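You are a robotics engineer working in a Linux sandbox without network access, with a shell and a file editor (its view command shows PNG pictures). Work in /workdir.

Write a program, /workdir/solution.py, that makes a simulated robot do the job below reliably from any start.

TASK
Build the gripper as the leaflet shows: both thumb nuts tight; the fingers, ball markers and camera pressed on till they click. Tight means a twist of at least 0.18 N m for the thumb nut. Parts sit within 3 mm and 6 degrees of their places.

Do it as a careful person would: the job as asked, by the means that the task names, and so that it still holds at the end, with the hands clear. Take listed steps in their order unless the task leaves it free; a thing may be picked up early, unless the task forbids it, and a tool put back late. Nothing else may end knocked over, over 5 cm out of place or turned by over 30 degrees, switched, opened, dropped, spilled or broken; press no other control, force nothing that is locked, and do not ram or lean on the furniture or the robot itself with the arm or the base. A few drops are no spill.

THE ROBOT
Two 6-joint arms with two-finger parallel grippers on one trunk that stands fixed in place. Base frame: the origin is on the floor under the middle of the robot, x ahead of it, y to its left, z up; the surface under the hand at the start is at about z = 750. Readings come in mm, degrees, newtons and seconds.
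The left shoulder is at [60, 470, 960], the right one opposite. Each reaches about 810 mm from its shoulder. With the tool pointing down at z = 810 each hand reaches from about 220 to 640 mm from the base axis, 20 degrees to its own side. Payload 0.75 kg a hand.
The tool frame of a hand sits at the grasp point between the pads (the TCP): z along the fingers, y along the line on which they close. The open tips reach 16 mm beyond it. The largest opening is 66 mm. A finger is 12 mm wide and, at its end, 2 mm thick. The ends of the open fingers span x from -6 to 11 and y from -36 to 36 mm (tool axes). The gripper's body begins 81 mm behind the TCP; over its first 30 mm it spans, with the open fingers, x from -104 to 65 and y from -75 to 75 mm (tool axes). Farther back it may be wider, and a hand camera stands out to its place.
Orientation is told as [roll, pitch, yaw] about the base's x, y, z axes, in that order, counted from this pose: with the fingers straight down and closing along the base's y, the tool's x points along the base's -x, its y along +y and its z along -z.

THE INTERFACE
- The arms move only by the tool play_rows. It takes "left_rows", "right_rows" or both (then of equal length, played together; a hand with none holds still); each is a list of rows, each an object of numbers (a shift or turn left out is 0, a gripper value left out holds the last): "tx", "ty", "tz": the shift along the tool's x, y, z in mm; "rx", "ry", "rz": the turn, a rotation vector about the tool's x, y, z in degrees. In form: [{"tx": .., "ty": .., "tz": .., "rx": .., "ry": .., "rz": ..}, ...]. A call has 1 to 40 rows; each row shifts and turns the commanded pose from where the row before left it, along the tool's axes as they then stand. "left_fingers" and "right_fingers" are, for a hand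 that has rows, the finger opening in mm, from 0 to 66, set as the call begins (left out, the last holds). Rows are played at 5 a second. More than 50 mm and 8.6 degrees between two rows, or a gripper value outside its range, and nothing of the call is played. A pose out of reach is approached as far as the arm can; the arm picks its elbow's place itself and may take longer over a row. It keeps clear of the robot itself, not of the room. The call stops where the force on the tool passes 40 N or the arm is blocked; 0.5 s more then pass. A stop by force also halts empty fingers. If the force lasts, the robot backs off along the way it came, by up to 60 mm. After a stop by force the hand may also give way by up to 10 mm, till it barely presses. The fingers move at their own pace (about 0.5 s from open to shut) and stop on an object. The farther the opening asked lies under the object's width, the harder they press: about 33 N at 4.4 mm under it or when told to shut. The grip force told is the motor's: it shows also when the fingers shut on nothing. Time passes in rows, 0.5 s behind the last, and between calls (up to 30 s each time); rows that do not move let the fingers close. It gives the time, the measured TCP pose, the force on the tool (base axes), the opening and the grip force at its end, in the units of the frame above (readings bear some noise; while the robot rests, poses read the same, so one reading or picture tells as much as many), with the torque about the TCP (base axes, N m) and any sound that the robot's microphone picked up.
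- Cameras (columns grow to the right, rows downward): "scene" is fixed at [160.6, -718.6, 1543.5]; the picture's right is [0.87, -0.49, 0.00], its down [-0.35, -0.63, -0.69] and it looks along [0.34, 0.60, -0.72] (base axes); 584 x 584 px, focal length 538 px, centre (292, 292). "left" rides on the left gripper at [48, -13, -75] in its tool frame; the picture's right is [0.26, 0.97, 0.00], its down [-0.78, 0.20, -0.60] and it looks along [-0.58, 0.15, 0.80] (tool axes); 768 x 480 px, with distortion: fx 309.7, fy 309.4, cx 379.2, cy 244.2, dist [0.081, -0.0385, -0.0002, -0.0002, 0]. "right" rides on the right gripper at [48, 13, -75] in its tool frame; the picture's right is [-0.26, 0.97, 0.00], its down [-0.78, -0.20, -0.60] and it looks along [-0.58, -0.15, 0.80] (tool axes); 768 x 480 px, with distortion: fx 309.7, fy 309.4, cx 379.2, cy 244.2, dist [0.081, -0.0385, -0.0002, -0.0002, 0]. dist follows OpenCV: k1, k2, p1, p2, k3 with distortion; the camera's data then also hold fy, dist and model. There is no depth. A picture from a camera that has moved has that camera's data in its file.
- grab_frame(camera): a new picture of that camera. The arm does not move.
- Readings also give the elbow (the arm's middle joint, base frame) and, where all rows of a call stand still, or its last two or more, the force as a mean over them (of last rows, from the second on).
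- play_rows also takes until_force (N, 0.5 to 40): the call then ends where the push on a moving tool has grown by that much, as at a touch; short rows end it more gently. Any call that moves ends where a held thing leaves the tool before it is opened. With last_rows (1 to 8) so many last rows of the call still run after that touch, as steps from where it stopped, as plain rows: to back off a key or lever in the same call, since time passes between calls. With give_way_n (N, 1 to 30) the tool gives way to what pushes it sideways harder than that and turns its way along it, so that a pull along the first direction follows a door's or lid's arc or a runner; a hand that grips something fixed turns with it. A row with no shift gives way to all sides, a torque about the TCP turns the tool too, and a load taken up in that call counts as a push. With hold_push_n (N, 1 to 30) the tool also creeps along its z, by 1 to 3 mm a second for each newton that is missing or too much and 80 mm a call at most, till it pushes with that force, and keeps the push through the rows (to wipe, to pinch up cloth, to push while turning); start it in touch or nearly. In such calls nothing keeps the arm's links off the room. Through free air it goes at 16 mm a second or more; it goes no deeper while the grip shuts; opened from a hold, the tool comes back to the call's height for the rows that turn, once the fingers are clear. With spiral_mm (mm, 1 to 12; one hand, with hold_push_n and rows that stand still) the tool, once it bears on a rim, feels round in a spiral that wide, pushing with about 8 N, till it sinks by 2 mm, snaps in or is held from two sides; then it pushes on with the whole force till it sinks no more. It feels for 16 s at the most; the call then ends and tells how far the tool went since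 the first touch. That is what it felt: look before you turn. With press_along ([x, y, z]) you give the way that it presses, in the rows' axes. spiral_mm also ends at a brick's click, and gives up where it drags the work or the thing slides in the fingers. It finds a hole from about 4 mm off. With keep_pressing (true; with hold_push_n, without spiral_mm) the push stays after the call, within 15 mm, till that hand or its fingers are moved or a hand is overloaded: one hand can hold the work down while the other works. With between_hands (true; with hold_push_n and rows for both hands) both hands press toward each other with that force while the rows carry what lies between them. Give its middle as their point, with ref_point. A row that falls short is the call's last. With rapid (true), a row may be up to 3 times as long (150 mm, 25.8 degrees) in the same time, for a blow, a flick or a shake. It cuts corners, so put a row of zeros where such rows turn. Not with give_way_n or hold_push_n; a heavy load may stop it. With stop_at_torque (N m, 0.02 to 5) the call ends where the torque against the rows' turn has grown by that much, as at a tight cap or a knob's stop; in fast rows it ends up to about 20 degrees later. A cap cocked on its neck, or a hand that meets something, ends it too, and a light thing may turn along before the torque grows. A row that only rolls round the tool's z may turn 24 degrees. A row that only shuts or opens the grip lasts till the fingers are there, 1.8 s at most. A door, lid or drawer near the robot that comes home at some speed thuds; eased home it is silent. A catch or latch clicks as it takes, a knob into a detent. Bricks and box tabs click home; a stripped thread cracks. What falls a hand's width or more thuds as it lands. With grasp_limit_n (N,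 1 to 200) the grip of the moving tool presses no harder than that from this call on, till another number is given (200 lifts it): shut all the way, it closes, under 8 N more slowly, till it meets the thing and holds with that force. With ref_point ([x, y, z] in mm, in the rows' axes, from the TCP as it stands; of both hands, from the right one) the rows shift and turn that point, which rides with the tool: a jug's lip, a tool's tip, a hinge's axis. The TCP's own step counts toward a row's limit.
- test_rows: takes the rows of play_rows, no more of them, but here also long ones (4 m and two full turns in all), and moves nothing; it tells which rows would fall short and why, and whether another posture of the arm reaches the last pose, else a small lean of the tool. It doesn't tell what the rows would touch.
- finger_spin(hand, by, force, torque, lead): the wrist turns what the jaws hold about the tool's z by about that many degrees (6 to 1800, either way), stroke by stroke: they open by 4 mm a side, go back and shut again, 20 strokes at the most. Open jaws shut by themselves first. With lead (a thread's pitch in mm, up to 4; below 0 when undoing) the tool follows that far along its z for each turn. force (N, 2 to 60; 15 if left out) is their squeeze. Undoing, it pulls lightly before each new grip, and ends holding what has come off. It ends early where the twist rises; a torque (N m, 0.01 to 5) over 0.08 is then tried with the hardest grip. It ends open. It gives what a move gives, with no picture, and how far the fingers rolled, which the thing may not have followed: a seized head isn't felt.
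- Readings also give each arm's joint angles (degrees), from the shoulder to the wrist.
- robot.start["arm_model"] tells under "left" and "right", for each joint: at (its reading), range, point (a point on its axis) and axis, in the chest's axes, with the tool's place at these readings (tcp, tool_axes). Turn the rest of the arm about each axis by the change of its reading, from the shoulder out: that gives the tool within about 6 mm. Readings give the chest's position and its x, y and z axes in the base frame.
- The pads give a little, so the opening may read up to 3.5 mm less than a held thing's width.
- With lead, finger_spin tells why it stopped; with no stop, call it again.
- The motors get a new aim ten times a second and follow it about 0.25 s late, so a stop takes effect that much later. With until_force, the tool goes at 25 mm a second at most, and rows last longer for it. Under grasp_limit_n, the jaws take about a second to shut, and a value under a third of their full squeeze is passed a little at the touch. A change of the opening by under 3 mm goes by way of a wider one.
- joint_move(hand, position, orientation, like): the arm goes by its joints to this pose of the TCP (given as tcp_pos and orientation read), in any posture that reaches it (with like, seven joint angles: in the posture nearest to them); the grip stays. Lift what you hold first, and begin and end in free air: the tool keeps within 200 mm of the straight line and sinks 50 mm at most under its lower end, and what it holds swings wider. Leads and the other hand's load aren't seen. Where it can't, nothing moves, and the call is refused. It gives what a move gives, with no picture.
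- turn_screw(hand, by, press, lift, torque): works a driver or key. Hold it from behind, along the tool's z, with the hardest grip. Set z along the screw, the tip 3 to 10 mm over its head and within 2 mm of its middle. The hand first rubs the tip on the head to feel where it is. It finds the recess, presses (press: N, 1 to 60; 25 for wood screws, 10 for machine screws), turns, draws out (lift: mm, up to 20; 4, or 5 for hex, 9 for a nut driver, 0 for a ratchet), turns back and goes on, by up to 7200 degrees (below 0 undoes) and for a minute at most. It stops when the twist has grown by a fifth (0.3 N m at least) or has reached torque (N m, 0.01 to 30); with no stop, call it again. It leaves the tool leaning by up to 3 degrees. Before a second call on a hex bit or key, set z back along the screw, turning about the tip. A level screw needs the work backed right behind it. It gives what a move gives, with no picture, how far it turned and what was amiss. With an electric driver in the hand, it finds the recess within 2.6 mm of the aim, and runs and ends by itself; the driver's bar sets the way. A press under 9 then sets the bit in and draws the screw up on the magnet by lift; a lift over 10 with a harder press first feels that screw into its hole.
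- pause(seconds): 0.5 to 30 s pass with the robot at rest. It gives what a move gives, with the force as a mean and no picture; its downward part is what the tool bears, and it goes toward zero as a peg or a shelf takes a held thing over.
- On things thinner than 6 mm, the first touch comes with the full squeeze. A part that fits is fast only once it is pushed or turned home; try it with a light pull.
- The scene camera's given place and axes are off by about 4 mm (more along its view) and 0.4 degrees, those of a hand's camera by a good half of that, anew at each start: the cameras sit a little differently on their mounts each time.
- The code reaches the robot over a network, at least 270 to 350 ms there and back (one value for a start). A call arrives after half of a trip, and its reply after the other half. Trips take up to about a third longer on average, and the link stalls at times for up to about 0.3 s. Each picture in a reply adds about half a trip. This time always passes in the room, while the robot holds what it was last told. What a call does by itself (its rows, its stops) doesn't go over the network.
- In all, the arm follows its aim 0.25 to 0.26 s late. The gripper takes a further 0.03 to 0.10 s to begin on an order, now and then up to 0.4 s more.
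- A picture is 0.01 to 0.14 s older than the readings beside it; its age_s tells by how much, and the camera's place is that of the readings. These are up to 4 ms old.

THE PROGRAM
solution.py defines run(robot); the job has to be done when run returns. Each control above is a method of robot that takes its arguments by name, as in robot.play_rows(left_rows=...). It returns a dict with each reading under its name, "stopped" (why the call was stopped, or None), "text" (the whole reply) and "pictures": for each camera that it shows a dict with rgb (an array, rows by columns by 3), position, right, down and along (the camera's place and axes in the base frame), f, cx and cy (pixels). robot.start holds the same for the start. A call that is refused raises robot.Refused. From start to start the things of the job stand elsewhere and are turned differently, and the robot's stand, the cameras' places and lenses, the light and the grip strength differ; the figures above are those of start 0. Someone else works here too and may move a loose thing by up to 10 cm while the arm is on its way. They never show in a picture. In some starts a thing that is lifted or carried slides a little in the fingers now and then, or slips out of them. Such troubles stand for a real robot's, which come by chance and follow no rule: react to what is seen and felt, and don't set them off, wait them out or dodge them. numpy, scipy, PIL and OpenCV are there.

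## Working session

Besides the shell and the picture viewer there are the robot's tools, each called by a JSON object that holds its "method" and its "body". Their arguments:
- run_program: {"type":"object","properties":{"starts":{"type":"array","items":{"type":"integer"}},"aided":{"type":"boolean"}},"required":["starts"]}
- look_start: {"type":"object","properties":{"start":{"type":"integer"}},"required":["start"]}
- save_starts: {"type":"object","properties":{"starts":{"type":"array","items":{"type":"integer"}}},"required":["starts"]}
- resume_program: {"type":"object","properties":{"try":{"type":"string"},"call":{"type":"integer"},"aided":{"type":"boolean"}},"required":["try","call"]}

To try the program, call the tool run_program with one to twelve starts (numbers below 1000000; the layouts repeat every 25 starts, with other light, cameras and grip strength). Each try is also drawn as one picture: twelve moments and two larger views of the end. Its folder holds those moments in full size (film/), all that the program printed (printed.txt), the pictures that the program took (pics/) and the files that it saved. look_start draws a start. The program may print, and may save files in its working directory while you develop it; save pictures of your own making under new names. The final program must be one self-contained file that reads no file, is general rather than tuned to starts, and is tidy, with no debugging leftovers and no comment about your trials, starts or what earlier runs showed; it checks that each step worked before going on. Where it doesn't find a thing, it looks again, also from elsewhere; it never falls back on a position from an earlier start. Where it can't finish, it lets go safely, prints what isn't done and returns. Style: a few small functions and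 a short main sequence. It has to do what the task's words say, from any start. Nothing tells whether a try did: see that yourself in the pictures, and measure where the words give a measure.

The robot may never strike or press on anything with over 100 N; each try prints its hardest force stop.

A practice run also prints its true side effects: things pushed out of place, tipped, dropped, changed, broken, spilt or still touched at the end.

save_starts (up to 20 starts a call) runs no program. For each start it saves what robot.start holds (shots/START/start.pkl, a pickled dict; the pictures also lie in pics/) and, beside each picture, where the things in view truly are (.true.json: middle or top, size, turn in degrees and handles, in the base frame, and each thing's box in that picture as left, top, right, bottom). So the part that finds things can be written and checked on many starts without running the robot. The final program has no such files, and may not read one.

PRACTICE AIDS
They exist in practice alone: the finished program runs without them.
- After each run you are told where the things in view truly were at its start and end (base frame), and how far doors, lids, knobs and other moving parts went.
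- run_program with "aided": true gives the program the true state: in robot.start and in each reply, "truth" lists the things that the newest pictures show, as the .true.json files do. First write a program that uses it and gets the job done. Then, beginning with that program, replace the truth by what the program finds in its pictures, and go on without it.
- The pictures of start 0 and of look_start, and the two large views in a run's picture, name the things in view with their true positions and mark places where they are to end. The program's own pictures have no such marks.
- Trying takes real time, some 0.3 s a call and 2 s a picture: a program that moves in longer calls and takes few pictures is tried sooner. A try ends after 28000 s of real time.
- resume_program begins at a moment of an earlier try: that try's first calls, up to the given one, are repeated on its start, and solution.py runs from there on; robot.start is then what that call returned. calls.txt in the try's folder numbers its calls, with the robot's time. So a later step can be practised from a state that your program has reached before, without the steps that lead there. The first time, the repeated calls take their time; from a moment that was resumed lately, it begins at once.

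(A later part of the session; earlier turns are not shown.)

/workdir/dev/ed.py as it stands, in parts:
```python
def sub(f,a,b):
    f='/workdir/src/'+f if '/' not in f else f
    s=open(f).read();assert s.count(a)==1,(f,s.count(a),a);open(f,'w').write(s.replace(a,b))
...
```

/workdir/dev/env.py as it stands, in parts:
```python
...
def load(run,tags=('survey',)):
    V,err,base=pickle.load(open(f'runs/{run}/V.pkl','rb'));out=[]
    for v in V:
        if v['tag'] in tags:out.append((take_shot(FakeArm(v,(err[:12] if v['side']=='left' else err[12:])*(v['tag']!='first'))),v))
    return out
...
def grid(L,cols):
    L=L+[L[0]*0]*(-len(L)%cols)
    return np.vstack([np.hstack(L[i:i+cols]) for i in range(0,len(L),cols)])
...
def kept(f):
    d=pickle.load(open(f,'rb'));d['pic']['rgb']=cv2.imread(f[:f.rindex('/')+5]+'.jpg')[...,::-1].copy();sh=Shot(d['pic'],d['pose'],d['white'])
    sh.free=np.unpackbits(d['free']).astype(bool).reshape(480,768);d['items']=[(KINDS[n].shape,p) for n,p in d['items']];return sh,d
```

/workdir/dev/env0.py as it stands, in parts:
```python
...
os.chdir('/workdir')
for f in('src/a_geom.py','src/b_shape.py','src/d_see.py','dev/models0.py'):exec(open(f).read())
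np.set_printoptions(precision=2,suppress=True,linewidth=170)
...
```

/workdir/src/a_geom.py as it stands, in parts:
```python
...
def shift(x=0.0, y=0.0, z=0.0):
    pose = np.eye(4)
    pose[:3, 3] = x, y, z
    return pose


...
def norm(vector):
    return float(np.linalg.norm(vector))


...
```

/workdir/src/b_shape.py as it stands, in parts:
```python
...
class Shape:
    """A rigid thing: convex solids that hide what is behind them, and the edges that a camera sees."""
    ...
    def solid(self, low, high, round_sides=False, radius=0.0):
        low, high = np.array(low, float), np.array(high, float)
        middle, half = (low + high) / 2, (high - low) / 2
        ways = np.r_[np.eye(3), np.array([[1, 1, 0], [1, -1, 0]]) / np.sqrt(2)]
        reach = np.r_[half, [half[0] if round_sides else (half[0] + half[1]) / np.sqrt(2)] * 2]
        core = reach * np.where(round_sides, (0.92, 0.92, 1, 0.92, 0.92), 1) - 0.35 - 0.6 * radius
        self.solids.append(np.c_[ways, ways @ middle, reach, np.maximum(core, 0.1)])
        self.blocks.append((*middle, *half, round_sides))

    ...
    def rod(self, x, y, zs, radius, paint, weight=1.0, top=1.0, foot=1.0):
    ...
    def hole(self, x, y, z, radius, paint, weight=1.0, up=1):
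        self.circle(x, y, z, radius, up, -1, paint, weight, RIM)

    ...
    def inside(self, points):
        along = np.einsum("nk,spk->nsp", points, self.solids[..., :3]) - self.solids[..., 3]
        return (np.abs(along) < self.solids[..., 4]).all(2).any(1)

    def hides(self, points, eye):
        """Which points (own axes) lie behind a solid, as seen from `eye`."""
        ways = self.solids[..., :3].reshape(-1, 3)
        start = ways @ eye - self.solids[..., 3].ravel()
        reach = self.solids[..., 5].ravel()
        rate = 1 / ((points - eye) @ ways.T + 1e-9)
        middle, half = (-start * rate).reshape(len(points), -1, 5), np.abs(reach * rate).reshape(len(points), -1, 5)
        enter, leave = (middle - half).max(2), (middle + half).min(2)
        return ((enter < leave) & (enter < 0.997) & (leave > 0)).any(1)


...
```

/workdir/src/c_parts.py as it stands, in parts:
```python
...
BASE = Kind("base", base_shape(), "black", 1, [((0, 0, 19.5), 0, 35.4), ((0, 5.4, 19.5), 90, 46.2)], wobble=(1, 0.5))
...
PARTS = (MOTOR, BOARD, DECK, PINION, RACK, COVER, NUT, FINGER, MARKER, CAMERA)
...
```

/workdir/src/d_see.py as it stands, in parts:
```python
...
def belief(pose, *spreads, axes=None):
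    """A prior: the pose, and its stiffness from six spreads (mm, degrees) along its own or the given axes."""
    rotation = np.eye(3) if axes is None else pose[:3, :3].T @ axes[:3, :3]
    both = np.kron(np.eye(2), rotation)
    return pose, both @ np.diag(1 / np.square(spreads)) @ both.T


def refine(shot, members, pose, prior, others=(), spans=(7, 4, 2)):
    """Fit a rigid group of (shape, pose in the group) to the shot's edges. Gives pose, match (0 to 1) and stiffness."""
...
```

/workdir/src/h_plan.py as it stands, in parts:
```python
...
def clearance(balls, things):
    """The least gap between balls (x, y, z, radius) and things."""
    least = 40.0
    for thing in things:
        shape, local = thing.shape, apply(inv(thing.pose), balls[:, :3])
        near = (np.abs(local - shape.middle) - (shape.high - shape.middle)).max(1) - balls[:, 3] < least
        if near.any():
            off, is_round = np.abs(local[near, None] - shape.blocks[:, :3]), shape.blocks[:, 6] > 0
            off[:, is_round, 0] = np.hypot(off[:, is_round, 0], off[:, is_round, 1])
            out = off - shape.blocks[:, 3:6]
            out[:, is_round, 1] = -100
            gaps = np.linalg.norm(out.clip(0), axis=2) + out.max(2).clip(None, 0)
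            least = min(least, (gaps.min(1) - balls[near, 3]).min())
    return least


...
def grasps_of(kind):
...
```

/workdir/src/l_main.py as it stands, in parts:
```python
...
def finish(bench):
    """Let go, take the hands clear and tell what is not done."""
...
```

```bash
cd /workdir; cat src/k_build.py src/l_main.py; cat dev/build.py; cat dev/harness.py 2>/dev/null; ls dev tmp | head -120; cat dev/ed.py dev/lg.sh
```

```text
# ---------------------------------------------------------------- building


def key_points(kind):
    """The points of a part's underside that must come into line."""
    half = 0.9 * kind.shape.high[0] * bool(kind.turns)
    return np.array([(-half, 0, 0), (half, 0, 0)])


def dipped(step, aside, height, share=1.0):
    """A pose of the part in its seat's axes: its first corner this far inside and above its place, with this share of its lean."""
    if step.lean is None:
        return shift(z=height)
    corner = step.kind.shape.low
    return shift(*corner + (aside, aside, height)) @ turn(*np.multiply(step.lean, share)) @ shift(*-corner)


def sight_seat(bench, arm, place):
    """Measure the held part and the base in one shot. Gives the seat's pose."""
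    shot = take_shot(arm)
    measure_load(arm, shot)
    return base_in(bench, arm, shot) @ place


def line_up(bench, arm, step, place):
    """Bring the held part exactly over its place, just clear of it. Gives the seat's pose."""
    go(bench, arm, bench.gauge.base @ place @ dipped(step, 2, step.rise + 16) @ inv(arm.load.pose))
    for k in range(4):
        seat = sight_seat(bench, arm, place)
        goal, points = seat @ dipped(step, 2, step.rise + 4) @ inv(arm.load.pose), apply(arm.load.pose, key_points(step.kind))
        log("  line", round(miss(arm, goal, points), 2), twist(inv(goal) @ arm.pose))  #LOG
        if k == 3 or k and miss(arm, goal, points) < 0.7 + 0.2 * k and gap_between(arm.pose, goal)[0] < 3:
            return seat
        creep(arm, goal, (0, 0, -1), points, 0.65)


def height_over(arm, seat):
    """How far the higher end of the held part is above its seat."""
    return apply(inv(seat) @ arm.pose @ arm.load.pose, key_points(arm.load.kind))[:, 2].max()


def bear(arm, seat, force, radius=0.0):
    """Press the held part toward its seat with about this force, circling out to this radius, and ease off again."""
    pose = shift(z=(arm.pose @ arm.load.pose - seat)[2, 3]) @ seat @ inv(arm.load.pose)
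    circle = [apply(turn(z=50 * k), (radius * min(1, k / 14), 0, 0)) for k in range(22 if radius else 5)] + [np.zeros(3)]
    shares = np.minimum(1, np.arange(1, len(circle) + 1) / 4)
    extra = np.outer(shares, give(arm.side, arm.q, seat[:3, 3], np.array([0, 0, -force])))
    arm.follow([joints_for(arm.side, shift(*offset) @ pose) for offset in circle], extra=extra)
    log("  bear", force, radius, twist(inv(seat) @ arm.pose @ arm.load.pose), arm.reply[arm.side + "_force"], arm.clicked)  #LOG
    if force > 5:
        arm.play([arm.command - extra[-1] * share for share in (0.5, 0.9)] if not arm.astray else [arm.command])


def enter(arm, step, seat):
    """Start the held part into its place: straight down, or one corner first, against the walls and upright."""
    stops = [(0, step.depth - 6, 0)]
    if step.lean:
        stops = [(2, step.depth - 5, 1), (-2.5, step.depth - 6, 1), (-2.5, step.depth - 7, 0), (0, 1, 0)]
    poses = [arm.pose] + [seat @ dipped(step, *stop) @ inv(arm.load.pose) for stop in stops]
    arm.follow([q for a, b in zip(poses, poses[1:]) for q in arm.line(b, 1.3 if step.lean else 2.2, a, 2)])
    log("  entered", twist(inv(seat) @ arm.pose @ arm.load.pose), arm.reply[arm.side + "_force"], arm.clicked)  #LOG
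    for radius in (2.5, 4):
        if height_over(arm, seat) > step.depth - 3:
            bear(arm, seat, 3, radius)


def lower(bench, arm, step, place, seat):
    """Slide the held part on as far as it goes without force. False if it is caught on the way."""
    enter(arm, step, seat)
    seat = sight_seat(bench, arm, place)
    if height_over(arm, seat) > step.depth - 2.5:
        return False
    if step.finish == "screw":
        return True
    arm.slide(shift(z=-1) @ seat @ inv(arm.load.pose), 2.5)
    log("  lowered", twist(inv(seat) @ arm.pose @ arm.load.pose), arm.reply[arm.side + "_force"], arm.clicked)  #LOG
    for force, radius in ((5, 0), (5, 2.5)):
        if height_over(arm, seat) > (6 if step.finish else 1.8):
            bear(arm, seat, force, radius)
    seat = sight_seat(bench, arm, place)
    log("  height", round(height_over(arm, seat), 1))  #LOG
    if step.finish == "click" and height_over(arm, seat) < 7:
        for force in (8, 14, 20, 27):
            if not arm.clicked:
                bear(arm, seat, force)
        return arm.clicked
    return height_over(arm, seat) < 2.2


def screw_down(arm):
    arm.load = None
    for _ in range(4):
        arm.note(arm.robot.finger_spin(hand=arm.side, by=1800, force=20, torque=0.25, lead=1))
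        log("  spin", arm.pose[:3, 3], arm.q, arm.gap)  #LOG
        if arm.reply["stopped"]:
            break
    arm.command, arm.astray = arm.raw, True


def insert(bench, plan, step):
    """Put the held part in its place and let go. Gives that place on the base."""
    arm, place = bench.arms[plan.side], inv(bench.gauge.base) @ plan.goal
    for _ in range(5):
        seat, arm.clicked = line_up(bench, arm, step, place), False
        mark(bench, "lined")  #LOG
        if lower(bench, arm, step, place, seat):
            mark(bench, "lowered")  #LOG
            if step.finish == "screw":
                screw_down(arm)
            retreat(arm, plan.grasp.release)
            return place
        arm.slide(shift(z=step.rise + 14 - (arm.pose @ arm.load.pose - seat)[2, 3]) @ arm.pose, 5)
    raise Trouble("it does not go in")


def check_seat(bench, arm, step, place):
    """Look whether a part sits in its place, and count it as built if it does."""
    arm.set_fingers(66)
    shot, members = take_shot(arm), [(step.kind.shape, np.eye(4))]
    others = [(thing.shape, thing.pose) for thing in bench.assembly()]
    bench.built[step] = place
    base = measure_base(bench, arm, shot)
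    seat = (bench.gauge.base if base is None else base) @ place
    pose, match, _ = best_fit(shot, members, belief(seat, 1.5, 1.5, 1.5, 1.5, 1.5, 2), others, 6)
    log("  seat", step.kind.name, round(match, 2), twist(inv(seat) @ pose), truth_of(step, place))  #LOG
    keep(shot, "seat", [(step.kind.shape, pose)])  #LOG
    return True


def choose(bench, step):
    """The best plan for the step, and whether it leads straight to the part's place."""
    seats, plans = [(0, bench.gauge.base @ step.place @ same) for same in alike(step.kind)], []
    for thing in locate(bench, step.kind):
        things = bench.things(thing)
        direct = plan_carry(thing, seats, things, 12, 0 if step.finish == "screw" else 60)
        plans += [(direct.cost, direct, True)] if direct else []
        if not direct or direct.cost > 9:
            aside = plan_carry(thing, free_spots(bench, thing), things, 60, 150)
            plans += [(aside.cost + 7, aside, False)] if aside else []
    log("plans", [(round(c, 1), d, p.side, p.grasp.pitch, p.grasp.width, p.grasp.opening, p.thing.middle.round().tolist()) for c, p, d in plans])  #LOG
    if not plans:
        raise Trouble("there is no way to take it")
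    return min(plans, key=lambda item: item[0])[1:]


def build(bench, step):
    """Bring a part to its place, or nearer to it. True once it sits there."""
    plan, direct = choose(bench, step)
    pick(bench, plan)
    if not direct:
        put_down(bench, plan)
        return False
    return check_seat(bench, bench.arms[plan.side], step, insert(bench, plan, step))


# ---------------------------------------------------------------- the job


def persist(bench, name, action):
    """Repeat an action till it has worked, tidying up after each trouble."""
    for attempt in range(12):
        try:
            free_hands(bench)
            if bench.base_lost:
                find_base(bench)
            if action(attempt):
                return
        except Trouble as trouble:
            print(f"The {name}: {trouble}.")
            log("TROUBLE", name, trouble)  #LOG
    raise Trouble(f"gave up on the {name}")


def finish(bench):
    """Let go, take the hands clear and tell what is not done."""
    for action in (free_hands, free_hands, *(functools.partial(travel, arm=arm, goal=park_pose(side)) for side, arm in bench.arms.items())):
        try:
            action(bench)
        except (Trouble, bench.robot.Refused) as trouble:
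            print(f"While clearing the hands: {trouble}.")
    missing = [step.kind.name for step in STEPS if step not in bench.built]
    print("Not done: " + ", ".join(missing) + "." if missing else "The gripper is built.")


def run(robot):
    bench = Bench(robot)
    try:
        survey(bench)
        persist(bench, "base", lambda attempt: bring_base_near(bench, attempt))
        for step in STEPS:
            persist(bench, step.kind.name, lambda _: build(bench, step))
    except (Trouble, robot.Refused) as trouble:
        print(f"Stopped: {trouble}.")
    finish(bench)
import glob,sys,re
src=''.join(open(f).read() for f in sorted(glob.glob('/workdir/src/*.py')))
if sys.argv[1]=='final':
    src=''.join(l for l in src.splitlines(True) if not l.rstrip().endswith('#LOG'))
else:src+=open('/workdir/dev/harness.py').read()+open(sys.argv[1]).read()
compile(src,'solution.py','exec');open('/workdir/solution.py','w').write(src);print(len(src.splitlines()),'lines')

import pickle, time, os
LOG=open('log.txt','w');np.set_printoptions(precision=2,suppress=True,linewidth=170)
CALLS=[0];CLOCK=[0];KEPT=[0];LAST={};TRUTH={}
NAMES={'gripper base':BASE,'stepper motor':MOTOR,'driver board':BOARD,'guide deck':DECK,'brass pinion':PINION,'toothed rack':RACK,'slotted cover':COVER,'thumb nut':NUT,'gripper finger':FINGER,'ball marker':MARKER,'wrist camera':CAMERA}
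def true_pose(t):
    k=NAMES[t['name']];return shift(*t['centre'])@turn(z=t['yaw']+180*(k in(FINGER,RACK)))@shift(*-k.shape.middle+(0,1.35*(k is RACK),0))
def log(*a):print(f'{CALLS[0]}|{CLOCK[0]:.0f}',*a,file=LOG,flush=True)
def keep(shot,tag,items):
    os.makedirs('k',exist_ok=True);KEPT[0]+=1
    names={id(k.shape):k.name for k in (*PARTS,BASE,LEAFLET)}
    f=f'k/{CALLS[0]:04d}'
    if not os.path.exists(f+'.jpg'):cv2.imwrite(f+'.jpg',LAST['pic']['rgb'][...,::-1],[1,96,cv2.IMWRITE_JPEG_SAMPLING_FACTOR,cv2.IMWRITE_JPEG_SAMPLING_FACTOR_444])
    pickle.dump(dict(pic={k:v for k,v in LAST['pic'].items() if k!='rgb'},pose=shot.pose,white=shot.white,free=np.packbits(shot.free),truth=LAST.get('truth'),items=[(names[id(s)],p) for s,p in items]),open(f'{f}_{KEPT[0]:04d}_{tag}.pkl','wb'))
class Spy:
    def __init__(s,robot):s.r=robot;s.start=robot.start;s.Refused=robot.Refused
    def __getattr__(s,n):
        f=getattr(s.r,n)
        def g(**k):
            r=f(**k);CALLS[0]+=1;CLOCK[0]=r.get('clock',CLOCK[0])
            if n=='grab_frame':LAST['pic']=r['pictures'][k['camera']];LAST['truth']=r.get('truth')
            for t in r.get('truth') or []:TRUTH.setdefault(t['name'],[]).append(t)
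            odd=[l for l in r['text'].splitlines() if 'joints allow' not in l and 'mean force' not in l and not l.split(':')[0].strip().replace('left_','').replace('right_','') in ('clock','tcp_pos','orientation','force','ft_torque','finger_gap','finger_force','joint angles','elbow','chest position','chest axes')]
            if n not in('grab_frame',) and (r.get('stopped') or n not in('play_rows','joint_move') or len(odd)>VERB):log('   >',n,r.get('stopped'),' / '.join(odd)[:500])
            return r
        return g
VERB=0
KINDS={k.name:k for k in (*PARTS,BASE,LEAFLET)}
def save(bench,tag):
    th=lambda t:t and (t.kind.name,t.pose,max(t.score,.67*t.sure))
    pickle.dump(dict(calls=CALLS[0],gauge=bench.gauge.__dict__,leaflet=th(bench.leaflet),loose=[th(t) for t in bench.loose],built=[(STEPS.index(s),p) for s,p in bench.built.items()],
        arms={s:dict(sag=a.sag,origin=a.origin,mount=a.mount,white=a.white,command=a.command,astray=a.astray,load=th(a.load)) for s,a in bench.arms.items()}),open(f'state_{tag}.pkl','wb'))
    log('SAVED',tag,'cpu',round(time.process_time()))
def restore(robot,path):
    d=pickle.load(open(path,'rb'));b=Bench.__new__(Bench);b.robot=robot;b.gauge=Gauge();b.gauge.__dict__.update(d['gauge']);CALLS[0]=d['calls']
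    th=lambda t:t and Thing(KINDS[t[0]],t[1],t[2])
    b.leaflet=th(d['leaflet']);b.loose=[th(t) for t in d['loose']];b.built={STEPS[i]:p for i,p in d['built']};b.lost_at=None;b.base_lost=False;b.arms={}
    for s,v in d['arms'].items():
        a=Arm.__new__(Arm);a.robot,a.side,a.errors=robot,s,b.gauge.errors[b.gauge.share(s)];a.clicked=False;a.sag=SAG;a.origin=None;a.__dict__.update(v);a.load=th(v['load']);a.note(robot.start);b.arms[s]=a
    return b
def report(bench):
    for t in sorted(bench.loose,key=lambda t:(t.kind.name,-t.score)):
        tt=[x for n,k in NAMES.items() if k is t.kind for x in TRUTH.get(n,[])]
        d=min([norm(np.array(x['centre'])-t.middle) for x in tt],default=-1)
        log('  loose',t.kind.name,round(t.score,2),t.middle.round(),round(heading(t.pose[:3,0])),'up' if t.upright else 'FALLEN','err',round(d,1))
def mark(bench,tag):save(bench,f'{len(bench.built)}{tag}')
def truth_of(step,place):
    T=LAST.get('truth') or [];B=[t for t in T if t['name']=='gripper base'];P=[t for t in T if NAMES.get(t['name']) is step.kind]
    if not(B and P):return ''
    S=true_pose(B[0])@place;t=min(P,key=lambda t:norm(true_pose(t)[:3,3]-S[:3,3]));d=twist(inv(S)@true_pose(t))
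    return f"TRUE {d[:3].round(1)} yaw {wrap(d[5],360/step.kind.turns) if step.kind.turns else 0:.0f} tilt {t.get('tilt')}"
def error_of(thing):
    T=LAST.get('truth') or [];P=[t for t in T if NAMES.get(t['name']) is thing.kind]
    return '' if not P else 'off %.0f'%min(norm(np.array(t['centre'])-thing.middle) for t in P)
def steps(b,order=range(14),base=True):
    import traceback,resource
    k='base'
    try:
        if base:persist(b,'base',lambda a:bring_base_near(b,a));save(b,'base')
        for k in order:
            s=STEPS[k];log('=====',k,s.kind.name);persist(b,s.kind.name,lambda _:build(b,s));save(b,f'after{k}')
    except Exception:log(traceback.format_exc());print('failed at',k)
    finish(b);log('END rss',resource.getrusage(0).ru_maxrss//1024,'cpu',round(time.process_time()))
def begin(robot):
    robot=Spy(robot);b=Bench(robot);survey(b);report(b);save(b,'survey');return b
START=int(os.getcwd().split('start')[-1]) if 'start' in os.getcwd() else 0
dev:
base0.py
build.py
c1.py
c2.py
cal1.py
cal2.py
crops.py
ed.py
env.py
env0.py
f1.py
f2.py
f3.py
f4.py
fd.py
fit1.py
fit2.py
fitdim.py
h1.py
h2.py
harness.py
k.py
k2.py
k3.py
kin.py
kin0.py
kp.py
l2.py
l3.py
lay.py
leaf.py
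lg.sh
lint.py
models0.py
old_arm.py
p1.py
p2.py
r1.py
t1.py
t2.py
t3.py
tr.py

tmp:
V7.pkl
V8.pkl
a.png
a.txt
b.png
b.txt
body.pkl
c_base.png
c_board.png
c_camera.png
c_cover.png
c_deck.png
c_finger.png
c_hand.png
c_marker.png
c_motor.png
c_nut.png
c_pinion.png
c_rack.png
cal0.pkl
cal19.pkl
e1.py
e2.py
fit_base.pkl
fit_cover.pkl
fit_deck.pkl
fit_finger.pkl
fit_marker.pkl
fit_rack.pkl
l1.png
l2.png
log.txt
m1.png
m1.py
m2.png
m2.py
m3.png
m3.py
m4.py
main.py
o.png
o_base.png
o_board.png
o_camera.png
o_cover.png
o_deck.png
o_finger.png
o_marker.png
o_motor.png
o_nut.png
o_pinion.png
o_rack.png
q.py
scenes0.png
scenes1.png
scenes2.png
def sub(f,a,b):
    f='/workdir/src/'+f if '/' not in f else f
    s=open(f).read();assert s.count(a)==1,(f,s.count(a),a);open(f,'w').write(s.replace(a,b))
def fn(f,name,new):
    """replace a top-level def/class by new text"""
    import re
    f='/workdir/src/'+f;s=open(f).read();m=re.search(r'^(@[^\n]*\n)?(def|class) '+name+r'\b.*?(?=^\S|\Z)',s,re.S|re.M) if 0 else None
    L=s.splitlines(True);i=[k for k,l in enumerate(L) if re.match(r'(def|class) '+name+r'\b',l)];assert len(i)==1,(name,i);i=i[0];j=i+1
    while j<len(L) and (not L[j].strip() or L[j][0] in ' )'):j+=1
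    if L[i-1].startswith('@'):i-=1
    new=new.strip('\n');open(f,'w').write(''.join(L[:i])+(new+'\n'+('\n\n' if j<len(L) else '') if new else '')+''.join(L[j:]))
#!/bin/bash
# lg.sh RUN [from-pattern] [exclude]
f=/workdir/runs/$1/log.txt
sed -n "/${2:-.}/,\$p" $f | grep -v " loose \|sweep \|SAVED\|None stops so far\|${3:-zzzz}" | sed 's/np.float64//g; s/  */ /g; s/\[ /[/g; s/ \]/]/g' | cut -c1-${W:-200}
```

```bash
cd /workdir; cat tmp/e2.py; cat dev/k3.py dev/env.py; ls runs | tail -30; ls shots | tr '\n' ' '; python - <<'E'
import json,glob
for f in sorted(glob.glob('shots/0/pics/*.true.json'))[:3]:
    d=json.load(open(f))
    for t in (d if isinstance(d,list) else d.get('things',d)):
        if 'nut' in t['name'] or 'finger' in t['name'] or 'base' in t['name']: print(f,t)
E
```

```text
def run(robot):
    robot=Spy(robot);b=Bench(robot)
    for side,arm in b.arms.items():arm.jump(joints_for(side,park_pose(side)))
    arm=b.arms['left'];goal=shift(280,-20,890)@turn(z=20)@DOWN
    go(b,arm,shift(z=22)@goal);arm.slide(goal,4)
    c0=arm.raw+SAG;arm.play([c0]*3);p0=tool_at('left',c0)
    def show(tag):log(tag,'cmd',arm.command-c0,'pose',arm.raw-c0,'joints',np.delete(arm.reply['left_joint angles'],2)-c0,'tcp',np.array(arm.reply['left_tcp_pos'])-p0[:3,3])
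    for k in range(3):arm.play([c0]*3);show('hold')
    J={0:((4,.12),(5,.2)),1:((2,.2),(1,.2)),2:((3,.12),(0,.1))}[START]
    for j,st in J:
        for k in [*range(1,9),*range(7,-7,-1),*range(-5,1)]:
            arm.play([c0+st*k*np.eye(6)[j]]*2);show(f'j{j}')
            if k==8:
                for _ in range(2):
                    r=robot.grab_frame(camera='left');pic=r['pictures']['left'];log('pic',list(r)[:30],pic['position'],pic['right'],joints_for('left',camera_pose(pic)@inv(arm.mount))-c0)
                    arm.note(robot.pause(seconds=3));show('pause')
# k3.py RUN:call ... : raw zoom and overlay side by side
exec(open('/workdir/dev/env.py').read())
L=[];N=int(os.environ.get('N',380))
for a in sys.argv[1:]:
    r,c,*t=a.split(':');fs=sorted(glob.glob(glob.glob(f'runs/{r}*')[0]+f'/k/{int(c):04d}_*{"".join(t)}.pkl'));sh,d=kept(fs[0]);it=d['items']
    px=outline(sh,*it[-1])[1];c=(px.min(0)+px.max(0))/2;h=np.ptp(px,axis=0).max()/2+18;k=N/(2*h);M=np.array([[k,0,N/2-k*c[0]],[0,k,N/2-k*c[1]]])
    im=cv2.warpAffine(show(sh,.7),M,(N,N),flags=cv2.INTER_CUBIC)
    for j,(s,p) in enumerate(it):
        for u in outline(sh,s,p,[(a,b) for a,b in it if b is not p])[1]@M[:,:2].T+M[:,2]:cv2.circle(im,tuple(np.round(u*16).astype(int)),16,(0,255,0) if j<len(it)-1 else (0,0,255),-1,cv2.LINE_AA,4)
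    L.append(im)
cv2.imwrite('tmp/a.png',grid(L,min(1520//N,len(L))))
import os,sys,pickle,json,glob,time
os.chdir('/workdir')
for f in sorted(glob.glob('src/*.py')):exec(compile(open(f).read(),f,'exec'))
log=lambda *a:None
keep=log
np.set_printoptions(precision=2,suppress=True,linewidth=170)
NAMES={'gripper base':BASE,'stepper motor':MOTOR,'driver board':BOARD,'guide deck':DECK,'brass pinion':PINION,'toothed rack':RACK,'slotted cover':COVER,'thumb nut':NUT,'gripper finger':FINGER,'ball marker':MARKER,'wrist camera':CAMERA}
def true_pose(t):
    k=NAMES[t['name']];return shift(*t['centre'])@turn(z=t['yaw']+180*(k in(FINGER,RACK)))@shift(*-k.shape.middle+(0,1.35*(k is RACK),0))
class FakeArm(Arm):
    def __init__(s,v,err):
        s.side,s.raw,s.mount,s.gap,s.errors=v['side'],v['raw'],v['mount'],v['gap'],err;s.robot=s;s.v=v;s.white=v.get('white')
    def grab_frame(s,camera):return {'pictures':{camera:s.v['pic']}}
def load(run,tags=('survey',)):
    V,err,base=pickle.load(open(f'runs/{run}/V.pkl','rb'));out=[]
    for v in V:
        if v['tag'] in tags:out.append((take_shot(FakeArm(v,(err[:12] if v['side']=='left' else err[12:])*(v['tag']!='first'))),v))
    return out
def show(shot,gam=.7):return (255*(shot.rgb/255)**gam).astype('uint8')[...,::-1].copy()
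def draw(shot,items,n=400,crop=True,focus=None):
    im=show(shot);L=[outline(shot,s,p,[(a,b) for a,b in items if b is not p])[1] for s,p in items];px=np.concatenate(L)
    f=px if focus is None or not len(L[focus]) else L[focus]
    if not len(f):f=np.array([[100,0],[668,480.]])
    lo,hi=f.min(0),f.max(0);c=(lo+hi)/2;h=(hi-lo).max()/2+15;k=n/(2*h)
    M=np.array([[k,0,n/2-k*c[0]],[0,k,n/2-k*c[1]]])
    im=cv2.warpAffine(im,M,(n,n),flags=cv2.INTER_CUBIC)
    for u in px@M[:,:2].T+M[:,2]:cv2.circle(im,tuple(np.round(u*16).astype(int)),14,(0,255,0),-1,cv2.LINE_AA,4)
    return im
def grid(L,cols):
    L=L+[L[0]*0]*(-len(L)%cols)
    return np.vstack([np.hstack(L[i:i+cols]) for i in range(0,len(L),cols)])
def ortho(shot,P,xs,ys,res):
    X,Y=np.meshgrid(np.arange(*xs,res),np.arange(*ys,res));pts=apply(inv(shot.pose)@P,np.stack([X,Y,0*X],-1));px=shot.pixels(pts)
    return cv2.remap(show(shot),px.astype('f4'),None,cv2.INTER_LINEAR),shot.sees(px)&(pts[...,2]>20),pts[...,2]

KINDS={k.name:k for k in (*PARTS,BASE,LEAFLET)}
def kept(f):
    d=pickle.load(open(f,'rb'));d['pic']['rgb']=cv2.imread(f[:f.rindex('/')+5]+'.jpg')[...,::-1].copy();sh=Shot(d['pic'],d['pose'],d['white'])
    sh.free=np.unpackbits(d['free']).astype(bool).reshape(480,768);d['items']=[(KINDS[n].shape,p) for n,p in d['items']];return sh,d
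014_start0
014_start12
014_start7
015_start12
016_start0
016_start1
016_start17
016_start2
016_start34
016_start7
017_start0
017_start1
017_start12
017_start15
017_start17
017_start19
017_start2
017_start21
017_start34
017_start38
017_start49
017_start7
018_start0
018_start1
018_start17
018_start2
018_start7
019_start0
019_start1
019_start2
0 1 10 11 12 13 14 15 16 17 18 19 2 20 21 22 23 24 3 4 5 6 7 8 9 shots/0/pics/000_left.true.json {'name': 'gripper base', 'centre': [430.0, 14.0, 789.0], 'size': [210.0, 120.0, 77.0], 'yaw': 0.0, 'tilt': 0, 'foot_top_z': [750.0, 827.0], 'box': [241, 21, 416, 280]}
shots/0/pics/000_left.true.json {'name': 'thumb nut', 'centre': [411.0, -509.0, 761.0], 'size': [26.0, 26.0, 14.0], 'yaw': 99.0, 'tilt': 0, 'foot_top_z': [754.0, 768.0]}
shots/0/pics/000_left.true.json {'name': 'thumb nut', 'centre': [507.0, -425.0, 761.0], 'size': [26.0, 26.0, 14.0], 'yaw': 74.0, 'tilt': 0, 'foot_top_z': [754.0, 768.0]}
shots/0/pics/000_left.true.json {'name': 'gripper finger', 'centre': [592.0, -151.0, 781.0], 'size': [16.0, 35.0, 62.0], 'yaw': -113.0, 'tilt': 0, 'foot_top_z': [750.0, 812.0]}
shots/0/pics/000_left.true.json {'name': 'gripper finger', 'centre': [544.0, -505.0, 785.0], 'size': [16.0, 35.0, 62.0], 'yaw': 149.0, 'tilt': 0, 'foot_top_z': [754.0, 816.0]}
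shots/0/pics/000_right.true.json {'name': 'gripper base', 'centre': [430.0, 14.0, 789.0], 'size': [210.0, 120.0, 77.0], 'yaw': 0.0, 'tilt': 0, 'foot_top_z': [750.0, 827.0], 'box': [518, 15, 654, 163]}
shots/0/pics/000_right.true.json {'name': 'thumb nut', 'centre': [411.0, -509.0, 761.0], 'size': [26.0, 26.0, 14.0], 'yaw': 99.0, 'tilt': 0, 'foot_top_z': [754.0, 768.0], 'box': [177, 200, 200, 219]}
shots/0/pics/000_right.true.json {'name': 'thumb nut', 'centre': [507.0, -425.0, 761.0], 'size': [26.0, 26.0, 14.0], 'yaw': 74.0, 'tilt': 0, 'foot_top_z': [754.0, 768.0]}
shots/0/pics/000_right.true.json {'name': 'gripper finger', 'centre': [592.0, -151.0, 781.0], 'size': [16.0, 35.0, 62.0], 'yaw': -113.0, 'tilt': 0, 'foot_top_z': [750.0, 812.0], 'box': [441, 248, 460, 292]}
shots/0/pics/000_right.true.json {'name': 'gripper finger', 'centre': [544.0, -505.0, 785.0], 'size': [16.0, 35.0, 62.0], 'yaw': 149.0, 'tilt': 0, 'foot_top_z': [754.0, 816.0]}
shots/0/pics/000_scene.true.json {'name': 'gripper base', 'centre': [430.0, 14.0, 789.0], 'size': [210.0, 120.0, 77.0], 'yaw': 0.0, 'tilt': 0, 'foot_top_z': [750.0, 827.0], 'box': [171, 251, 288, 329]}
shots/0/pics/000_scene.true.json {'name': 'thumb nut', 'centre': [411.0, -509.0, 761.0], 'size': [26.0, 26.0, 14.0], 'yaw': 99.0, 'tilt': 0, 'foot_top_z': [754.0, 768.0], 'box': [362, 506, 380, 527]}
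shots/0/pics/000_scene.true.json {'name': 'thumb nut', 'centre': [507.0, -425.0, 761.0], 'size': [26.0, 26.0, 14.0], 'yaw': 74.0, 'tilt': 0, 'foot_top_z': [754.0, 768.0], 'box': [381, 432, 398, 450]}
shots/0/pics/000_scene.true.json {'name': 'gripper finger', 'centre': [592.0, -151.0, 781.0], 'size': [16.0, 35.0, 62.0], 'yaw': -113.0, 'tilt': 0, 'foot_top_z': [750.0, 812.0], 'box': [331, 289, 352, 318]}
shots/0/pics/000_scene.true.json {'name': 'gripper finger', 'centre': [544.0, -505.0, 785.0], 'size': [16.0, 35.0, 62.0], 'yaw': 149.0, 'tilt': 0, 'foot_top_z': [754.0, 816.0], 'box': [432, 454, 455, 485]}
```

```bash
cd /workdir; W=170 dev/lg.sh 017_start7 "===== 7" | head -80; ls runs/017_start7 runs/017_start7/k | head -40
```

```text
165|451 ===== 7 thumb nut
165|451 plans [((7.2), False, 'left', 0, 26, 46, [398.0, 55.0, 759.0]), ((9.7), False, 'right', -20, 26, 46, [547.0, -51.0, 759.0])]
167|456 refit thumb nut [(0.15), (0.63)] [-4.9 5.17 -2.3 0.13 -0.1 -0.12] off 6
169|462 creep 2.11 [1.23 1.63 -4.22 -0.74 -0.14 -0.06]
170|464 creep 0.56 [0.24 0.46 -0.43 -0.24 0.25 -0.25]
171|464 refit thumb nut [(0.65), (0.62)] [-0.29 -1.01 -2.45 0.01 0.04 -0.58] off 7
173|468 at grasp [-1.45 -0.94 0.63 0.15 -0.03 0.08] gap 24.0 26
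175|471 load thumb nut [0.55, 0.63] [-2.45 0.79 2.52 -0.74 -4.38 0.18] gap 24.0
177|476 load thumb nut [0.63] [-0.09 0.03 0.11 -0.06 -0.06 -0.] gap 24.0
178|479 creep 2.4 [-2.23 0.29 -1.59 -0.14 -0.19 -0.1]
179|482 creep 0.94 [0.82 -0.18 0.8 0.2 0.19 -0.18]
180|484 put [0.97 -1.29 -1.37 -0.12 -0.36 -0.21]
182|488 plans [((7.2), False, 'left', 0, 26, 46, [261.0, 159.0, 757.0]), ((9.7), False, 'right', -20, 26, 46, [547.0, -51.0, 759.0])]
184|492 refit thumb nut [(0.7)] [-0.54 0.91 -1.92 -0.01 -0.05 -0.28] off 6
186|497 creep 1.58 [-1.31 0.8 -1.06 -0.05 -0.37 -0.16]
187|499 creep 1.14 [-0.94 0.57 0.31 -0.13 -0.16 0.03]
188|499 refit thumb nut [(0.67), (0.65)] [0.45 -0.02 -0.09 0.03 0.04 -0.49] off 6
190|504 at grasp [-0.44 -1.57 -0.39 -0. 0.1 0.32] gap 24.0 26
192|506 load thumb nut [0.53, 0.59] [-2.02 0.81 2.05 -0.59 -4.26 0.05] gap 24.0
194|509 load thumb nut [0.64] [-0.01 0. 0.17 -0.06 -0.08 -0.] gap 24.0
195|512 creep 0.29 [0.19 0.17 0.32 0.23 0.31 0.19]
196|514 put [0.03 0.28 -1.84 -0.02 -0.2 -0.09]
198|518 plans [((7.2), False, 'left', 0, 26, 46, [260.0, 160.0, 757.0]), ((9.7), False, 'right', -20, 26, 46, [547.0, -51.0, 759.0])]
200|522 refit thumb nut [(0.7)] [-0.22 2.17 -2.03 -0.04 -0.08 -0.27] off 6
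202|527 creep 0.58 [-0.36 0.44 -0.01 0. -0.13 -0.02]
203|527 refit thumb nut [(0.68), (0.66)] [0.37 0.21 0.23 0.03 0.05 -0.43] off 6
205|532 at grasp [-0.21 -0.63 -0.21 -0.3 -0.05 0.23] gap 24.0 26
207|534 load thumb nut [0.52, 0.57] [-0.79 0.49 1.1 0.11 -1.91 0.01] gap 24.0
209|537 load thumb nut [0.51, 0.57] [-0.93 0.25 1.64 -0.83 -1.95 -0.08] gap 24.0
210|540 creep 0.29 [0.04 -0.29 0.22 -0.05 -0.11 -0.09]
211|542 put [-0.14 0.01 -2.4 0.05 -0.07 0.01]
213|546 plans [((7.2), False, 'left', 0, 26, 46, [260.0, 160.0, 757.0]), ((9.7), False, 'right', -20, 26, 46, [547.0, -51.0, 759.0])]
215|550 refit thumb nut [(0.72)] [-0.37 2.29 -1.88 -0.05 -0.1 -0.23] off 6
217|555 creep 0.43 [0.35 0.16 0.78 -0.08 0.29 0.1]
218|555 refit thumb nut [(0.68), (0.66)] [0.16 -0.48 -0.09 0.01 0.03 -0.29] off 6
220|560 at grasp [0.12 -0.46 0.02 0.01 0.17 0.] gap 24.0 26
222|562 load thumb nut [0.55, 0.6] [-0.24 0.59 1.09 -0.12 -2.7 -0.] gap 24.0
224|565 load thumb nut [0.55, 0.6] [-0.13 0.02 0.23 -0.05 -0.36 -0.] gap 24.0
225|568 creep 0.06 [-0. -0.05 0.29 0.08 0.1 0.2]
226|570 put [-0.63 0.44 -1.57 0.25 0.04 0.22]
228|574 plans [((7.2), False, 'left', 0, 26, 46, [259.0, 160.0, 757.0]), ((9.7), False, 'right', -20, 26, 46, [547.0, -51.0, 759.0])]
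230|578 refit thumb nut [(0.71)] [-0.38 1.68 -1.85 -0.04 -0.09 -0.15] off 7
232|583 creep 0.67 [-0.59 -0.29 -0.83 -0.03 -0.14 -0.2]
233|583 refit thumb nut [(0.68), (0.66)] [-0.02 0.09 0.04 -0.01 0.01 -0.4] off 7
235|588 at grasp [-0.56 -0.16 0.09 -0.21 -0.11 0.2] gap 24.0 26
237|590 load thumb nut [0.53, 0.59] [-0.62 0.31 0.44 0.28 -0.74 0.01] gap 24.0
239|593 load thumb nut [0.49, 0.55] [-0.07 -0.03 0.13 0.06 -0.15 0.] gap 24.0
240|596 creep 0.65 [0.63 -0.05 0.73 0.18 0.05 0.21]
241|598 put [0.16 -0.08 -1.31 0.04 -0.39 0.33]
243|602 plans [((7.2), False, 'left', 0, 26, 46, [260.0, 160.0, 757.0]), ((9.7), False, 'right', -20, 26, 46, [547.0, -51.0, 759.0])]
245|606 refit thumb nut [(0.7), (0.67)] [0.65 1.75 -2.19 -0.04 -0.08 -0.2] off 6
247|611 creep 0.98 [0.83 0.54 -0.17 0.09 -0.05 -0.34]
248|611 refit thumb nut [(0.68), (0.66)] [-0.13 -0.1 0.25 0.01 0.04 -0.13] off 6
250|616 at grasp [0.58 -0.19 0.03 -0.22 0.15 0.31] gap 24.0 26
252|618 load thumb nut [0.52, 0.58] [-2.28 0.77 1.73 -0.96 -4.34 -0.08] gap 24.0
254|621 load thumb nut [0.54, 0.58] [-0.13 -0.09 0.23 -0.03 -0.23 0.01] gap 24.0
255|624 creep 0.37 [-0.37 0.21 0.93 -0.1 -0.13 0.28]
256|626 put [-0.48 0.79 -1.41 0.32 -0.02 0.36]
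258|630 plans [((7.2), False, 'left', 0, 26, 46, [260.0, 161.0, 757.0]), ((9.7), False, 'right', -20, 26, 46, [547.0, -51.0, 759.0])]
260|635 refit thumb nut [(0.71)] [-0.56 3.45 -2.11 -0.04 -0.1 -0.14] off 7
262|640 creep 0.92 [0.5 0.79 -0.42 0.11 0.07 -0.14]
263|640 refit thumb nut [(0.69), (0.66)] [0.07 -0.32 -0.13 -0.02 0.02 -0.03] off 7
265|644 at grasp [-0.1 -0.38 0.02 -0.31 0.09 0.21] gap 24.0 26
267|646 load thumb nut [0.51, 0.57] [-0.26 0.44 0.46 0.1 -1.36 0.01] gap 24.0
269|651 load thumb nut [0.48, 0.54] [-0.95 0.42 1.52 -0.83 -2.43 -0.05] gap 24.0
270|654 creep 1.8 [1.54 -0.58 1.69 0.27 0.23 -0.15]
271|656 put [-1.08 1.1 -1.78 0.3 0.34 -0.1]
273|660 plans [((7.2), False, 'left', 0, 26, 46, [259.0, 161.0, 757.0]), ((9.7), False, 'right', -20, 26, 46, [547.0, -51.0, 759.0])]
275|664 refit thumb nut [(0.72)] [0.07 1.96 -1.94 -0.01 -0.08 -0.24] off 7
277|669 creep 2.3 [-2.22 -0.19 -2.59 -0.12 -0.54 0.2]
278|671 creep 0.95 [-0.76 0.61 -0.15 0.13 0.15 -0.01]
279|671 refit thumb nut [(0.68), (0.66)] [0.02 -0.34 0.09 0.03 0.05 -0.11] off 7
281|676 at grasp [0.93 -0.06 0.12 -0.09 0.1 -0.23] gap 24.0 26
283|678 load thumb nut [0.5, 0.57] [-1.67 0.79 2.48 -0.67 -4.11 -0.12] gap 24.0
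285|683 load thumb nut [0.58, 0.6] [-0.06 -0.06 0.18 -0.09 -0.06 0.] gap 24.0
286|686 creep 1.0 [0.91 -0.07 1.32 -0.07 -0.03 -0.15]
287|688 put [-1.77 1.74 -2.48 0.62 0.32 -0.19]
289|692 plans [((7.2), False, 'left', 0, 26, 46, [258.0, 162.0, 757.0]), ((9.7), False, 'right', -20, 26, 46, [547.0, -51.0, 759.0])]
291|696 refit thumb nut [(0.72)] [0.12 2.13 -1.87 -0.05 -0.1 -0.24] off 6
293|701 creep 1.06 [0.94 0.41 0.28 0.04 0.3 0.1]
runs/017_start7:
calls.txt
film
film.png
k
log.txt
pics
printed.txt
solution.py
state_0lined.pkl
state_0lowered.pkl
state_1lined.pkl
state_1lowered.pkl
state_after2.pkl
state_after6.pkl
state_base.pkl
state_survey.pkl

runs/017_start7/k:
0010.jpg
0010_0001_settle.pkl
0013.jpg
0013_0002_settle.pkl
0015.jpg
0015_0003_settle.pkl
0017.jpg
0017_0004_base.pkl
0020.jpg
0020_0005_base.pkl
0022.jpg
0022_0006_base.pkl
0024.jpg
0024_0007_base.pkl
0027.jpg
0027_0008_settle.pkl
0029.jpg
0029_0009_settle.pkl
0031.jpg
0031_0010_base.pkl
0034.jpg
```

```bash
cd /workdir; python - <<'E'
exec(open('dev/ed.py').read())
sub('b_shape.py','''        along = np.einsum("nk,spk->nsp", points, self.solids[..., :3]) - self.solids[..., 3]
        return (np.abs(along) < self.solids[..., 4]).all(2).any(1)
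''','''        return self.distances(points) < 0

    def distances(self, points):
        """How far each point (own axes) lies outside the shape."""
        off, is_round = np.abs(points[:, None] - self.blocks[:, :3]), self.blocks[:, 6] > 0
        off[:, is_round, 0] = np.hypot(off[:, is_round, 0], off[:, is_round, 1])
        out = off - self.blocks[:, 3:6]
        out[:, is_round, 1] = -100
        return (np.linalg.norm(out.clip(0), axis=2) + out.max(2).clip(None, 0)).min(1)
''')
sub('h_plan.py','''            off, is_round = np.abs(local[near, None] - shape.blocks[:, :3]), shape.blocks[:, 6] > 0
            off[:, is_round, 0] = np.hypot(off[:, is_round, 0], off[:, is_round, 1])
            out = off - shape.blocks[:, 3:6]
            out[:, is_round, 1] = -100
            gaps = np.linalg.norm(out.clip(0), axis=2) + out.max(2).clip(None, 0)
            least = min(least, (gaps.min(1) - balls[near, 3]).min())
''','''            least = min(least, (shape.distances(local[near]) - balls[near, 3]).min())
''')
sub('b_shape.py','self.solids.append(np.c_[ways, ways @ middle, reach, np.maximum(core, 0.1)])','self.solids.append(np.c_[ways, ways @ middle, np.maximum(core, 0.1)])')
sub('b_shape.py','reach = self.solids[..., 5].ravel()','reach = self.solids[..., 4].ravel()')
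E
cat > tmp/q.py <<'E'
exec(open('/workdir/dev/env.py').read())
for k in (*PARTS,BASE):print(k.name,len(k.shape.edges),len(grasps_of(k)))
E
python tmp/q.py; N=380 python dev/k3.py 017_start7:167 017_start7:171 017_start7:175 017_start7:177 017_start7:184 017_start7:188 017_start7:207 017_start7:209
```

```text
motor 347 248
driver board 132 120
deck 528 248
pinion 208 140
rack 240 752
cover 320 56
thumb nut 96 200
finger 276 1364
ball marker 120 212
camera 190 496
base 1084 352
```

View /workdir/tmp/a.png

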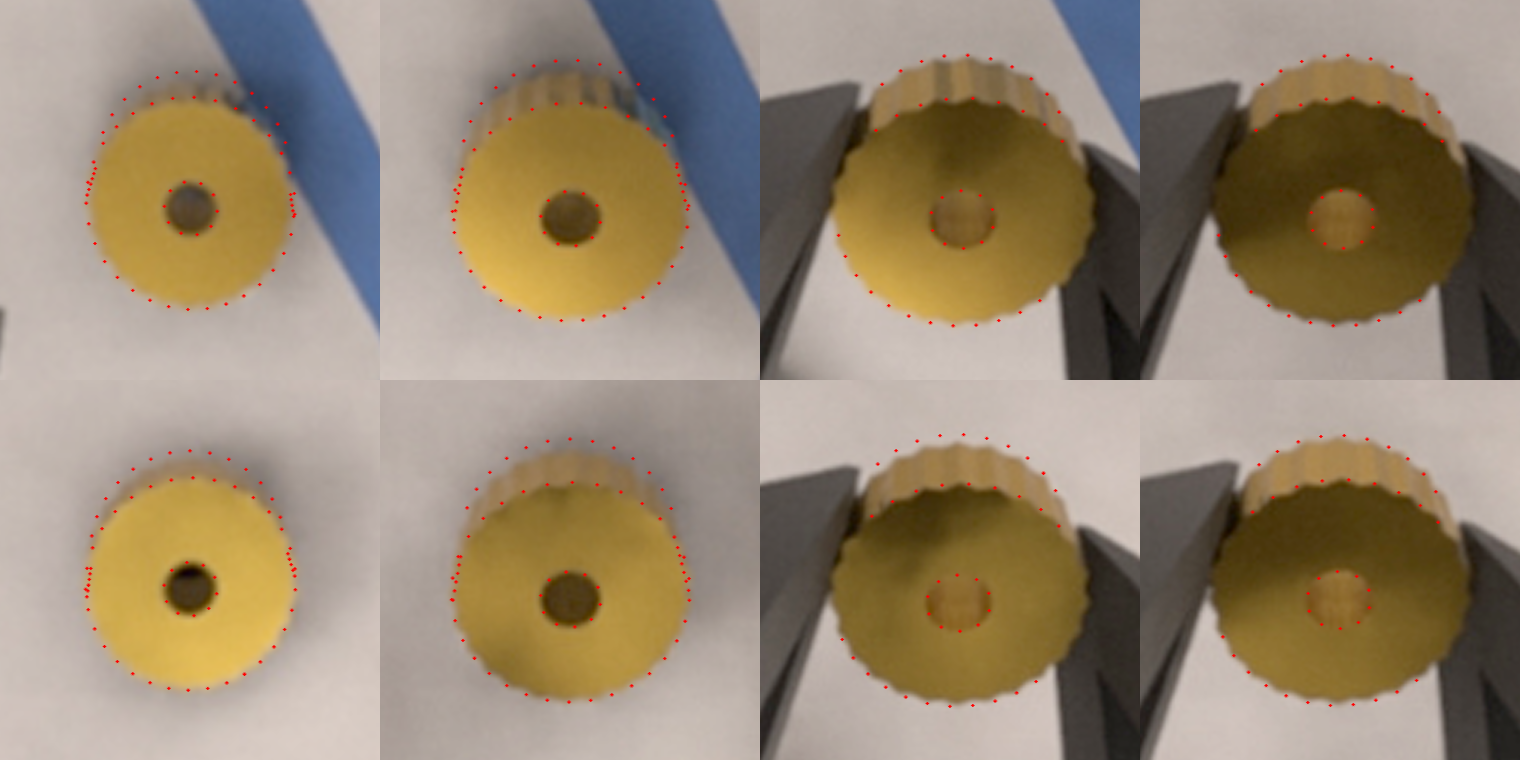

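```bash
cd /workdir; cat > tmp/q.py <<'E'
exec(open('/workdir/dev/env.py').read())
fs=[f for f in sorted(glob.glob('runs/017_start7/k/*_refit.pkl')) if int(f.split('/')[-1][:4])>166][:12]
S=[kept(f) for f in fs]
for R in (12.5,12.8):
  for z0 in (0,2,3,4,5,6):
    s=Shape(2);s.rod(0,0,(z0,14),R,'brass');s.hole(0,0,14,3.25,'metal');s.finish()
    r=[]
    for sh,d in S:
        p=d['items'][-1][1];p=shift(*p[:3,3])
        q,m,_=refine(sh,[(s,np.eye(4))],p,belief(p,5,5,5,.5,.5,.1));r.append((m,q[2,3]))
    print(R,z0,np.mean(r,0),np.array(r)[:,1])
# side views
L=[]
for f in sorted(glob.glob('runs/017_start*/k/*_sweep.pkl'))+sorted(glob.glob('runs/017_start*/k/*_base.pkl'))[:300]:
    d=pickle.load(open(f,'rb'))
    for t in d['truth'] or []:
        if t['name']=='thumb nut' and 'box' in t:
            v=np.array(t['centre'])-d['pose'][:3,3];el=-v[2]/norm(v)
            if el<.62 and norm(v)<300:L.append((norm(v)*el,f,t['box'],el))
L.sort();print(len(L));I=[]
for _,f,b,el in L[:12]:
    im=cv2.imread(f[:f.rindex('/')+5]+'.jpg');c=((b[0]+b[2])//2,(b[1]+b[3])//2)
    I.append(cv2.resize(cv2.getRectSubPix(im,(64,64),c),(256,256),interpolation=cv2.INTER_CUBIC))
cv2.imwrite('tmp/a.png',grid(I,6))
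E
python tmp/q.py
```

```text
12.5 0 [  0.64 747.59] [747.83 748.15 747.67 747.57 747.57 747.52 747.64 747.27 747.96 747.44 747.44 747.03]
12.5 2 [  0.71 748.3 ] [748.28 747.89 748.43 748.28 748.41 748.2  748.48 748.15 748.8  748.35 748.23 748.12]
12.5 3 [  0.73 748.75] [748.59 748.25 748.81 748.78 748.86 748.75 748.88 748.67 749.24 748.87 748.59 748.69]
12.5 4 [  0.74 749.16] [748.92 748.7  749.08 749.22 749.23 749.23 749.22 749.14 749.59 749.34 749.05 749.22]
12.5 5 [  0.73 749.54] [749.16 749.21 749.41 749.66 749.57 749.72 749.49 749.58 749.87 749.8  749.4  749.64]
12.5 6 [  0.71 749.86] [749.13 749.61 749.72 750.1  749.83 750.19 749.79 750.03 750.15 750.18 749.49 750.05]
12.8 0 [  0.65 744.97] [744.83 745.78 744.5  745.3  744.54 745.56 744.57 745.15 744.87 745.2  744.31 745.04]
12.8 2 [  0.71 745.61] [745.14 745.52 745.23 746.01 745.32 746.18 745.31 745.92 745.52 746.09 745.1  746.  ]
12.8 3 [  0.73 746.05] [745.36 745.98 745.57 746.54 745.7  746.71 745.7  746.46 745.88 746.64 745.48 746.53]
12.8 4 [  0.74 746.42] [745.57 746.41 745.9  746.97 746.01 747.15 746.04 746.94 746.19 747.13 745.8  746.97]
12.8 5 [  0.73 746.81] [745.75 746.9  746.24 747.41 746.36 747.58 746.37 747.43 746.54 747.62 746.08 747.46]
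12.8 6 [  0.71 747.18] [746.   747.29 746.59 747.87 746.71 748.04 746.65 747.95 746.86 748.1  746.28 747.86]
0Traceback (most recent call last):
  File "/workdir/tmp/q.py", line 24, in <module>
    cv2.imwrite('tmp/a.png',grid(I,6))
                            ~~~~^^^^^
  File "<string>", line 30, in grid
IndexError: list index out of range
```

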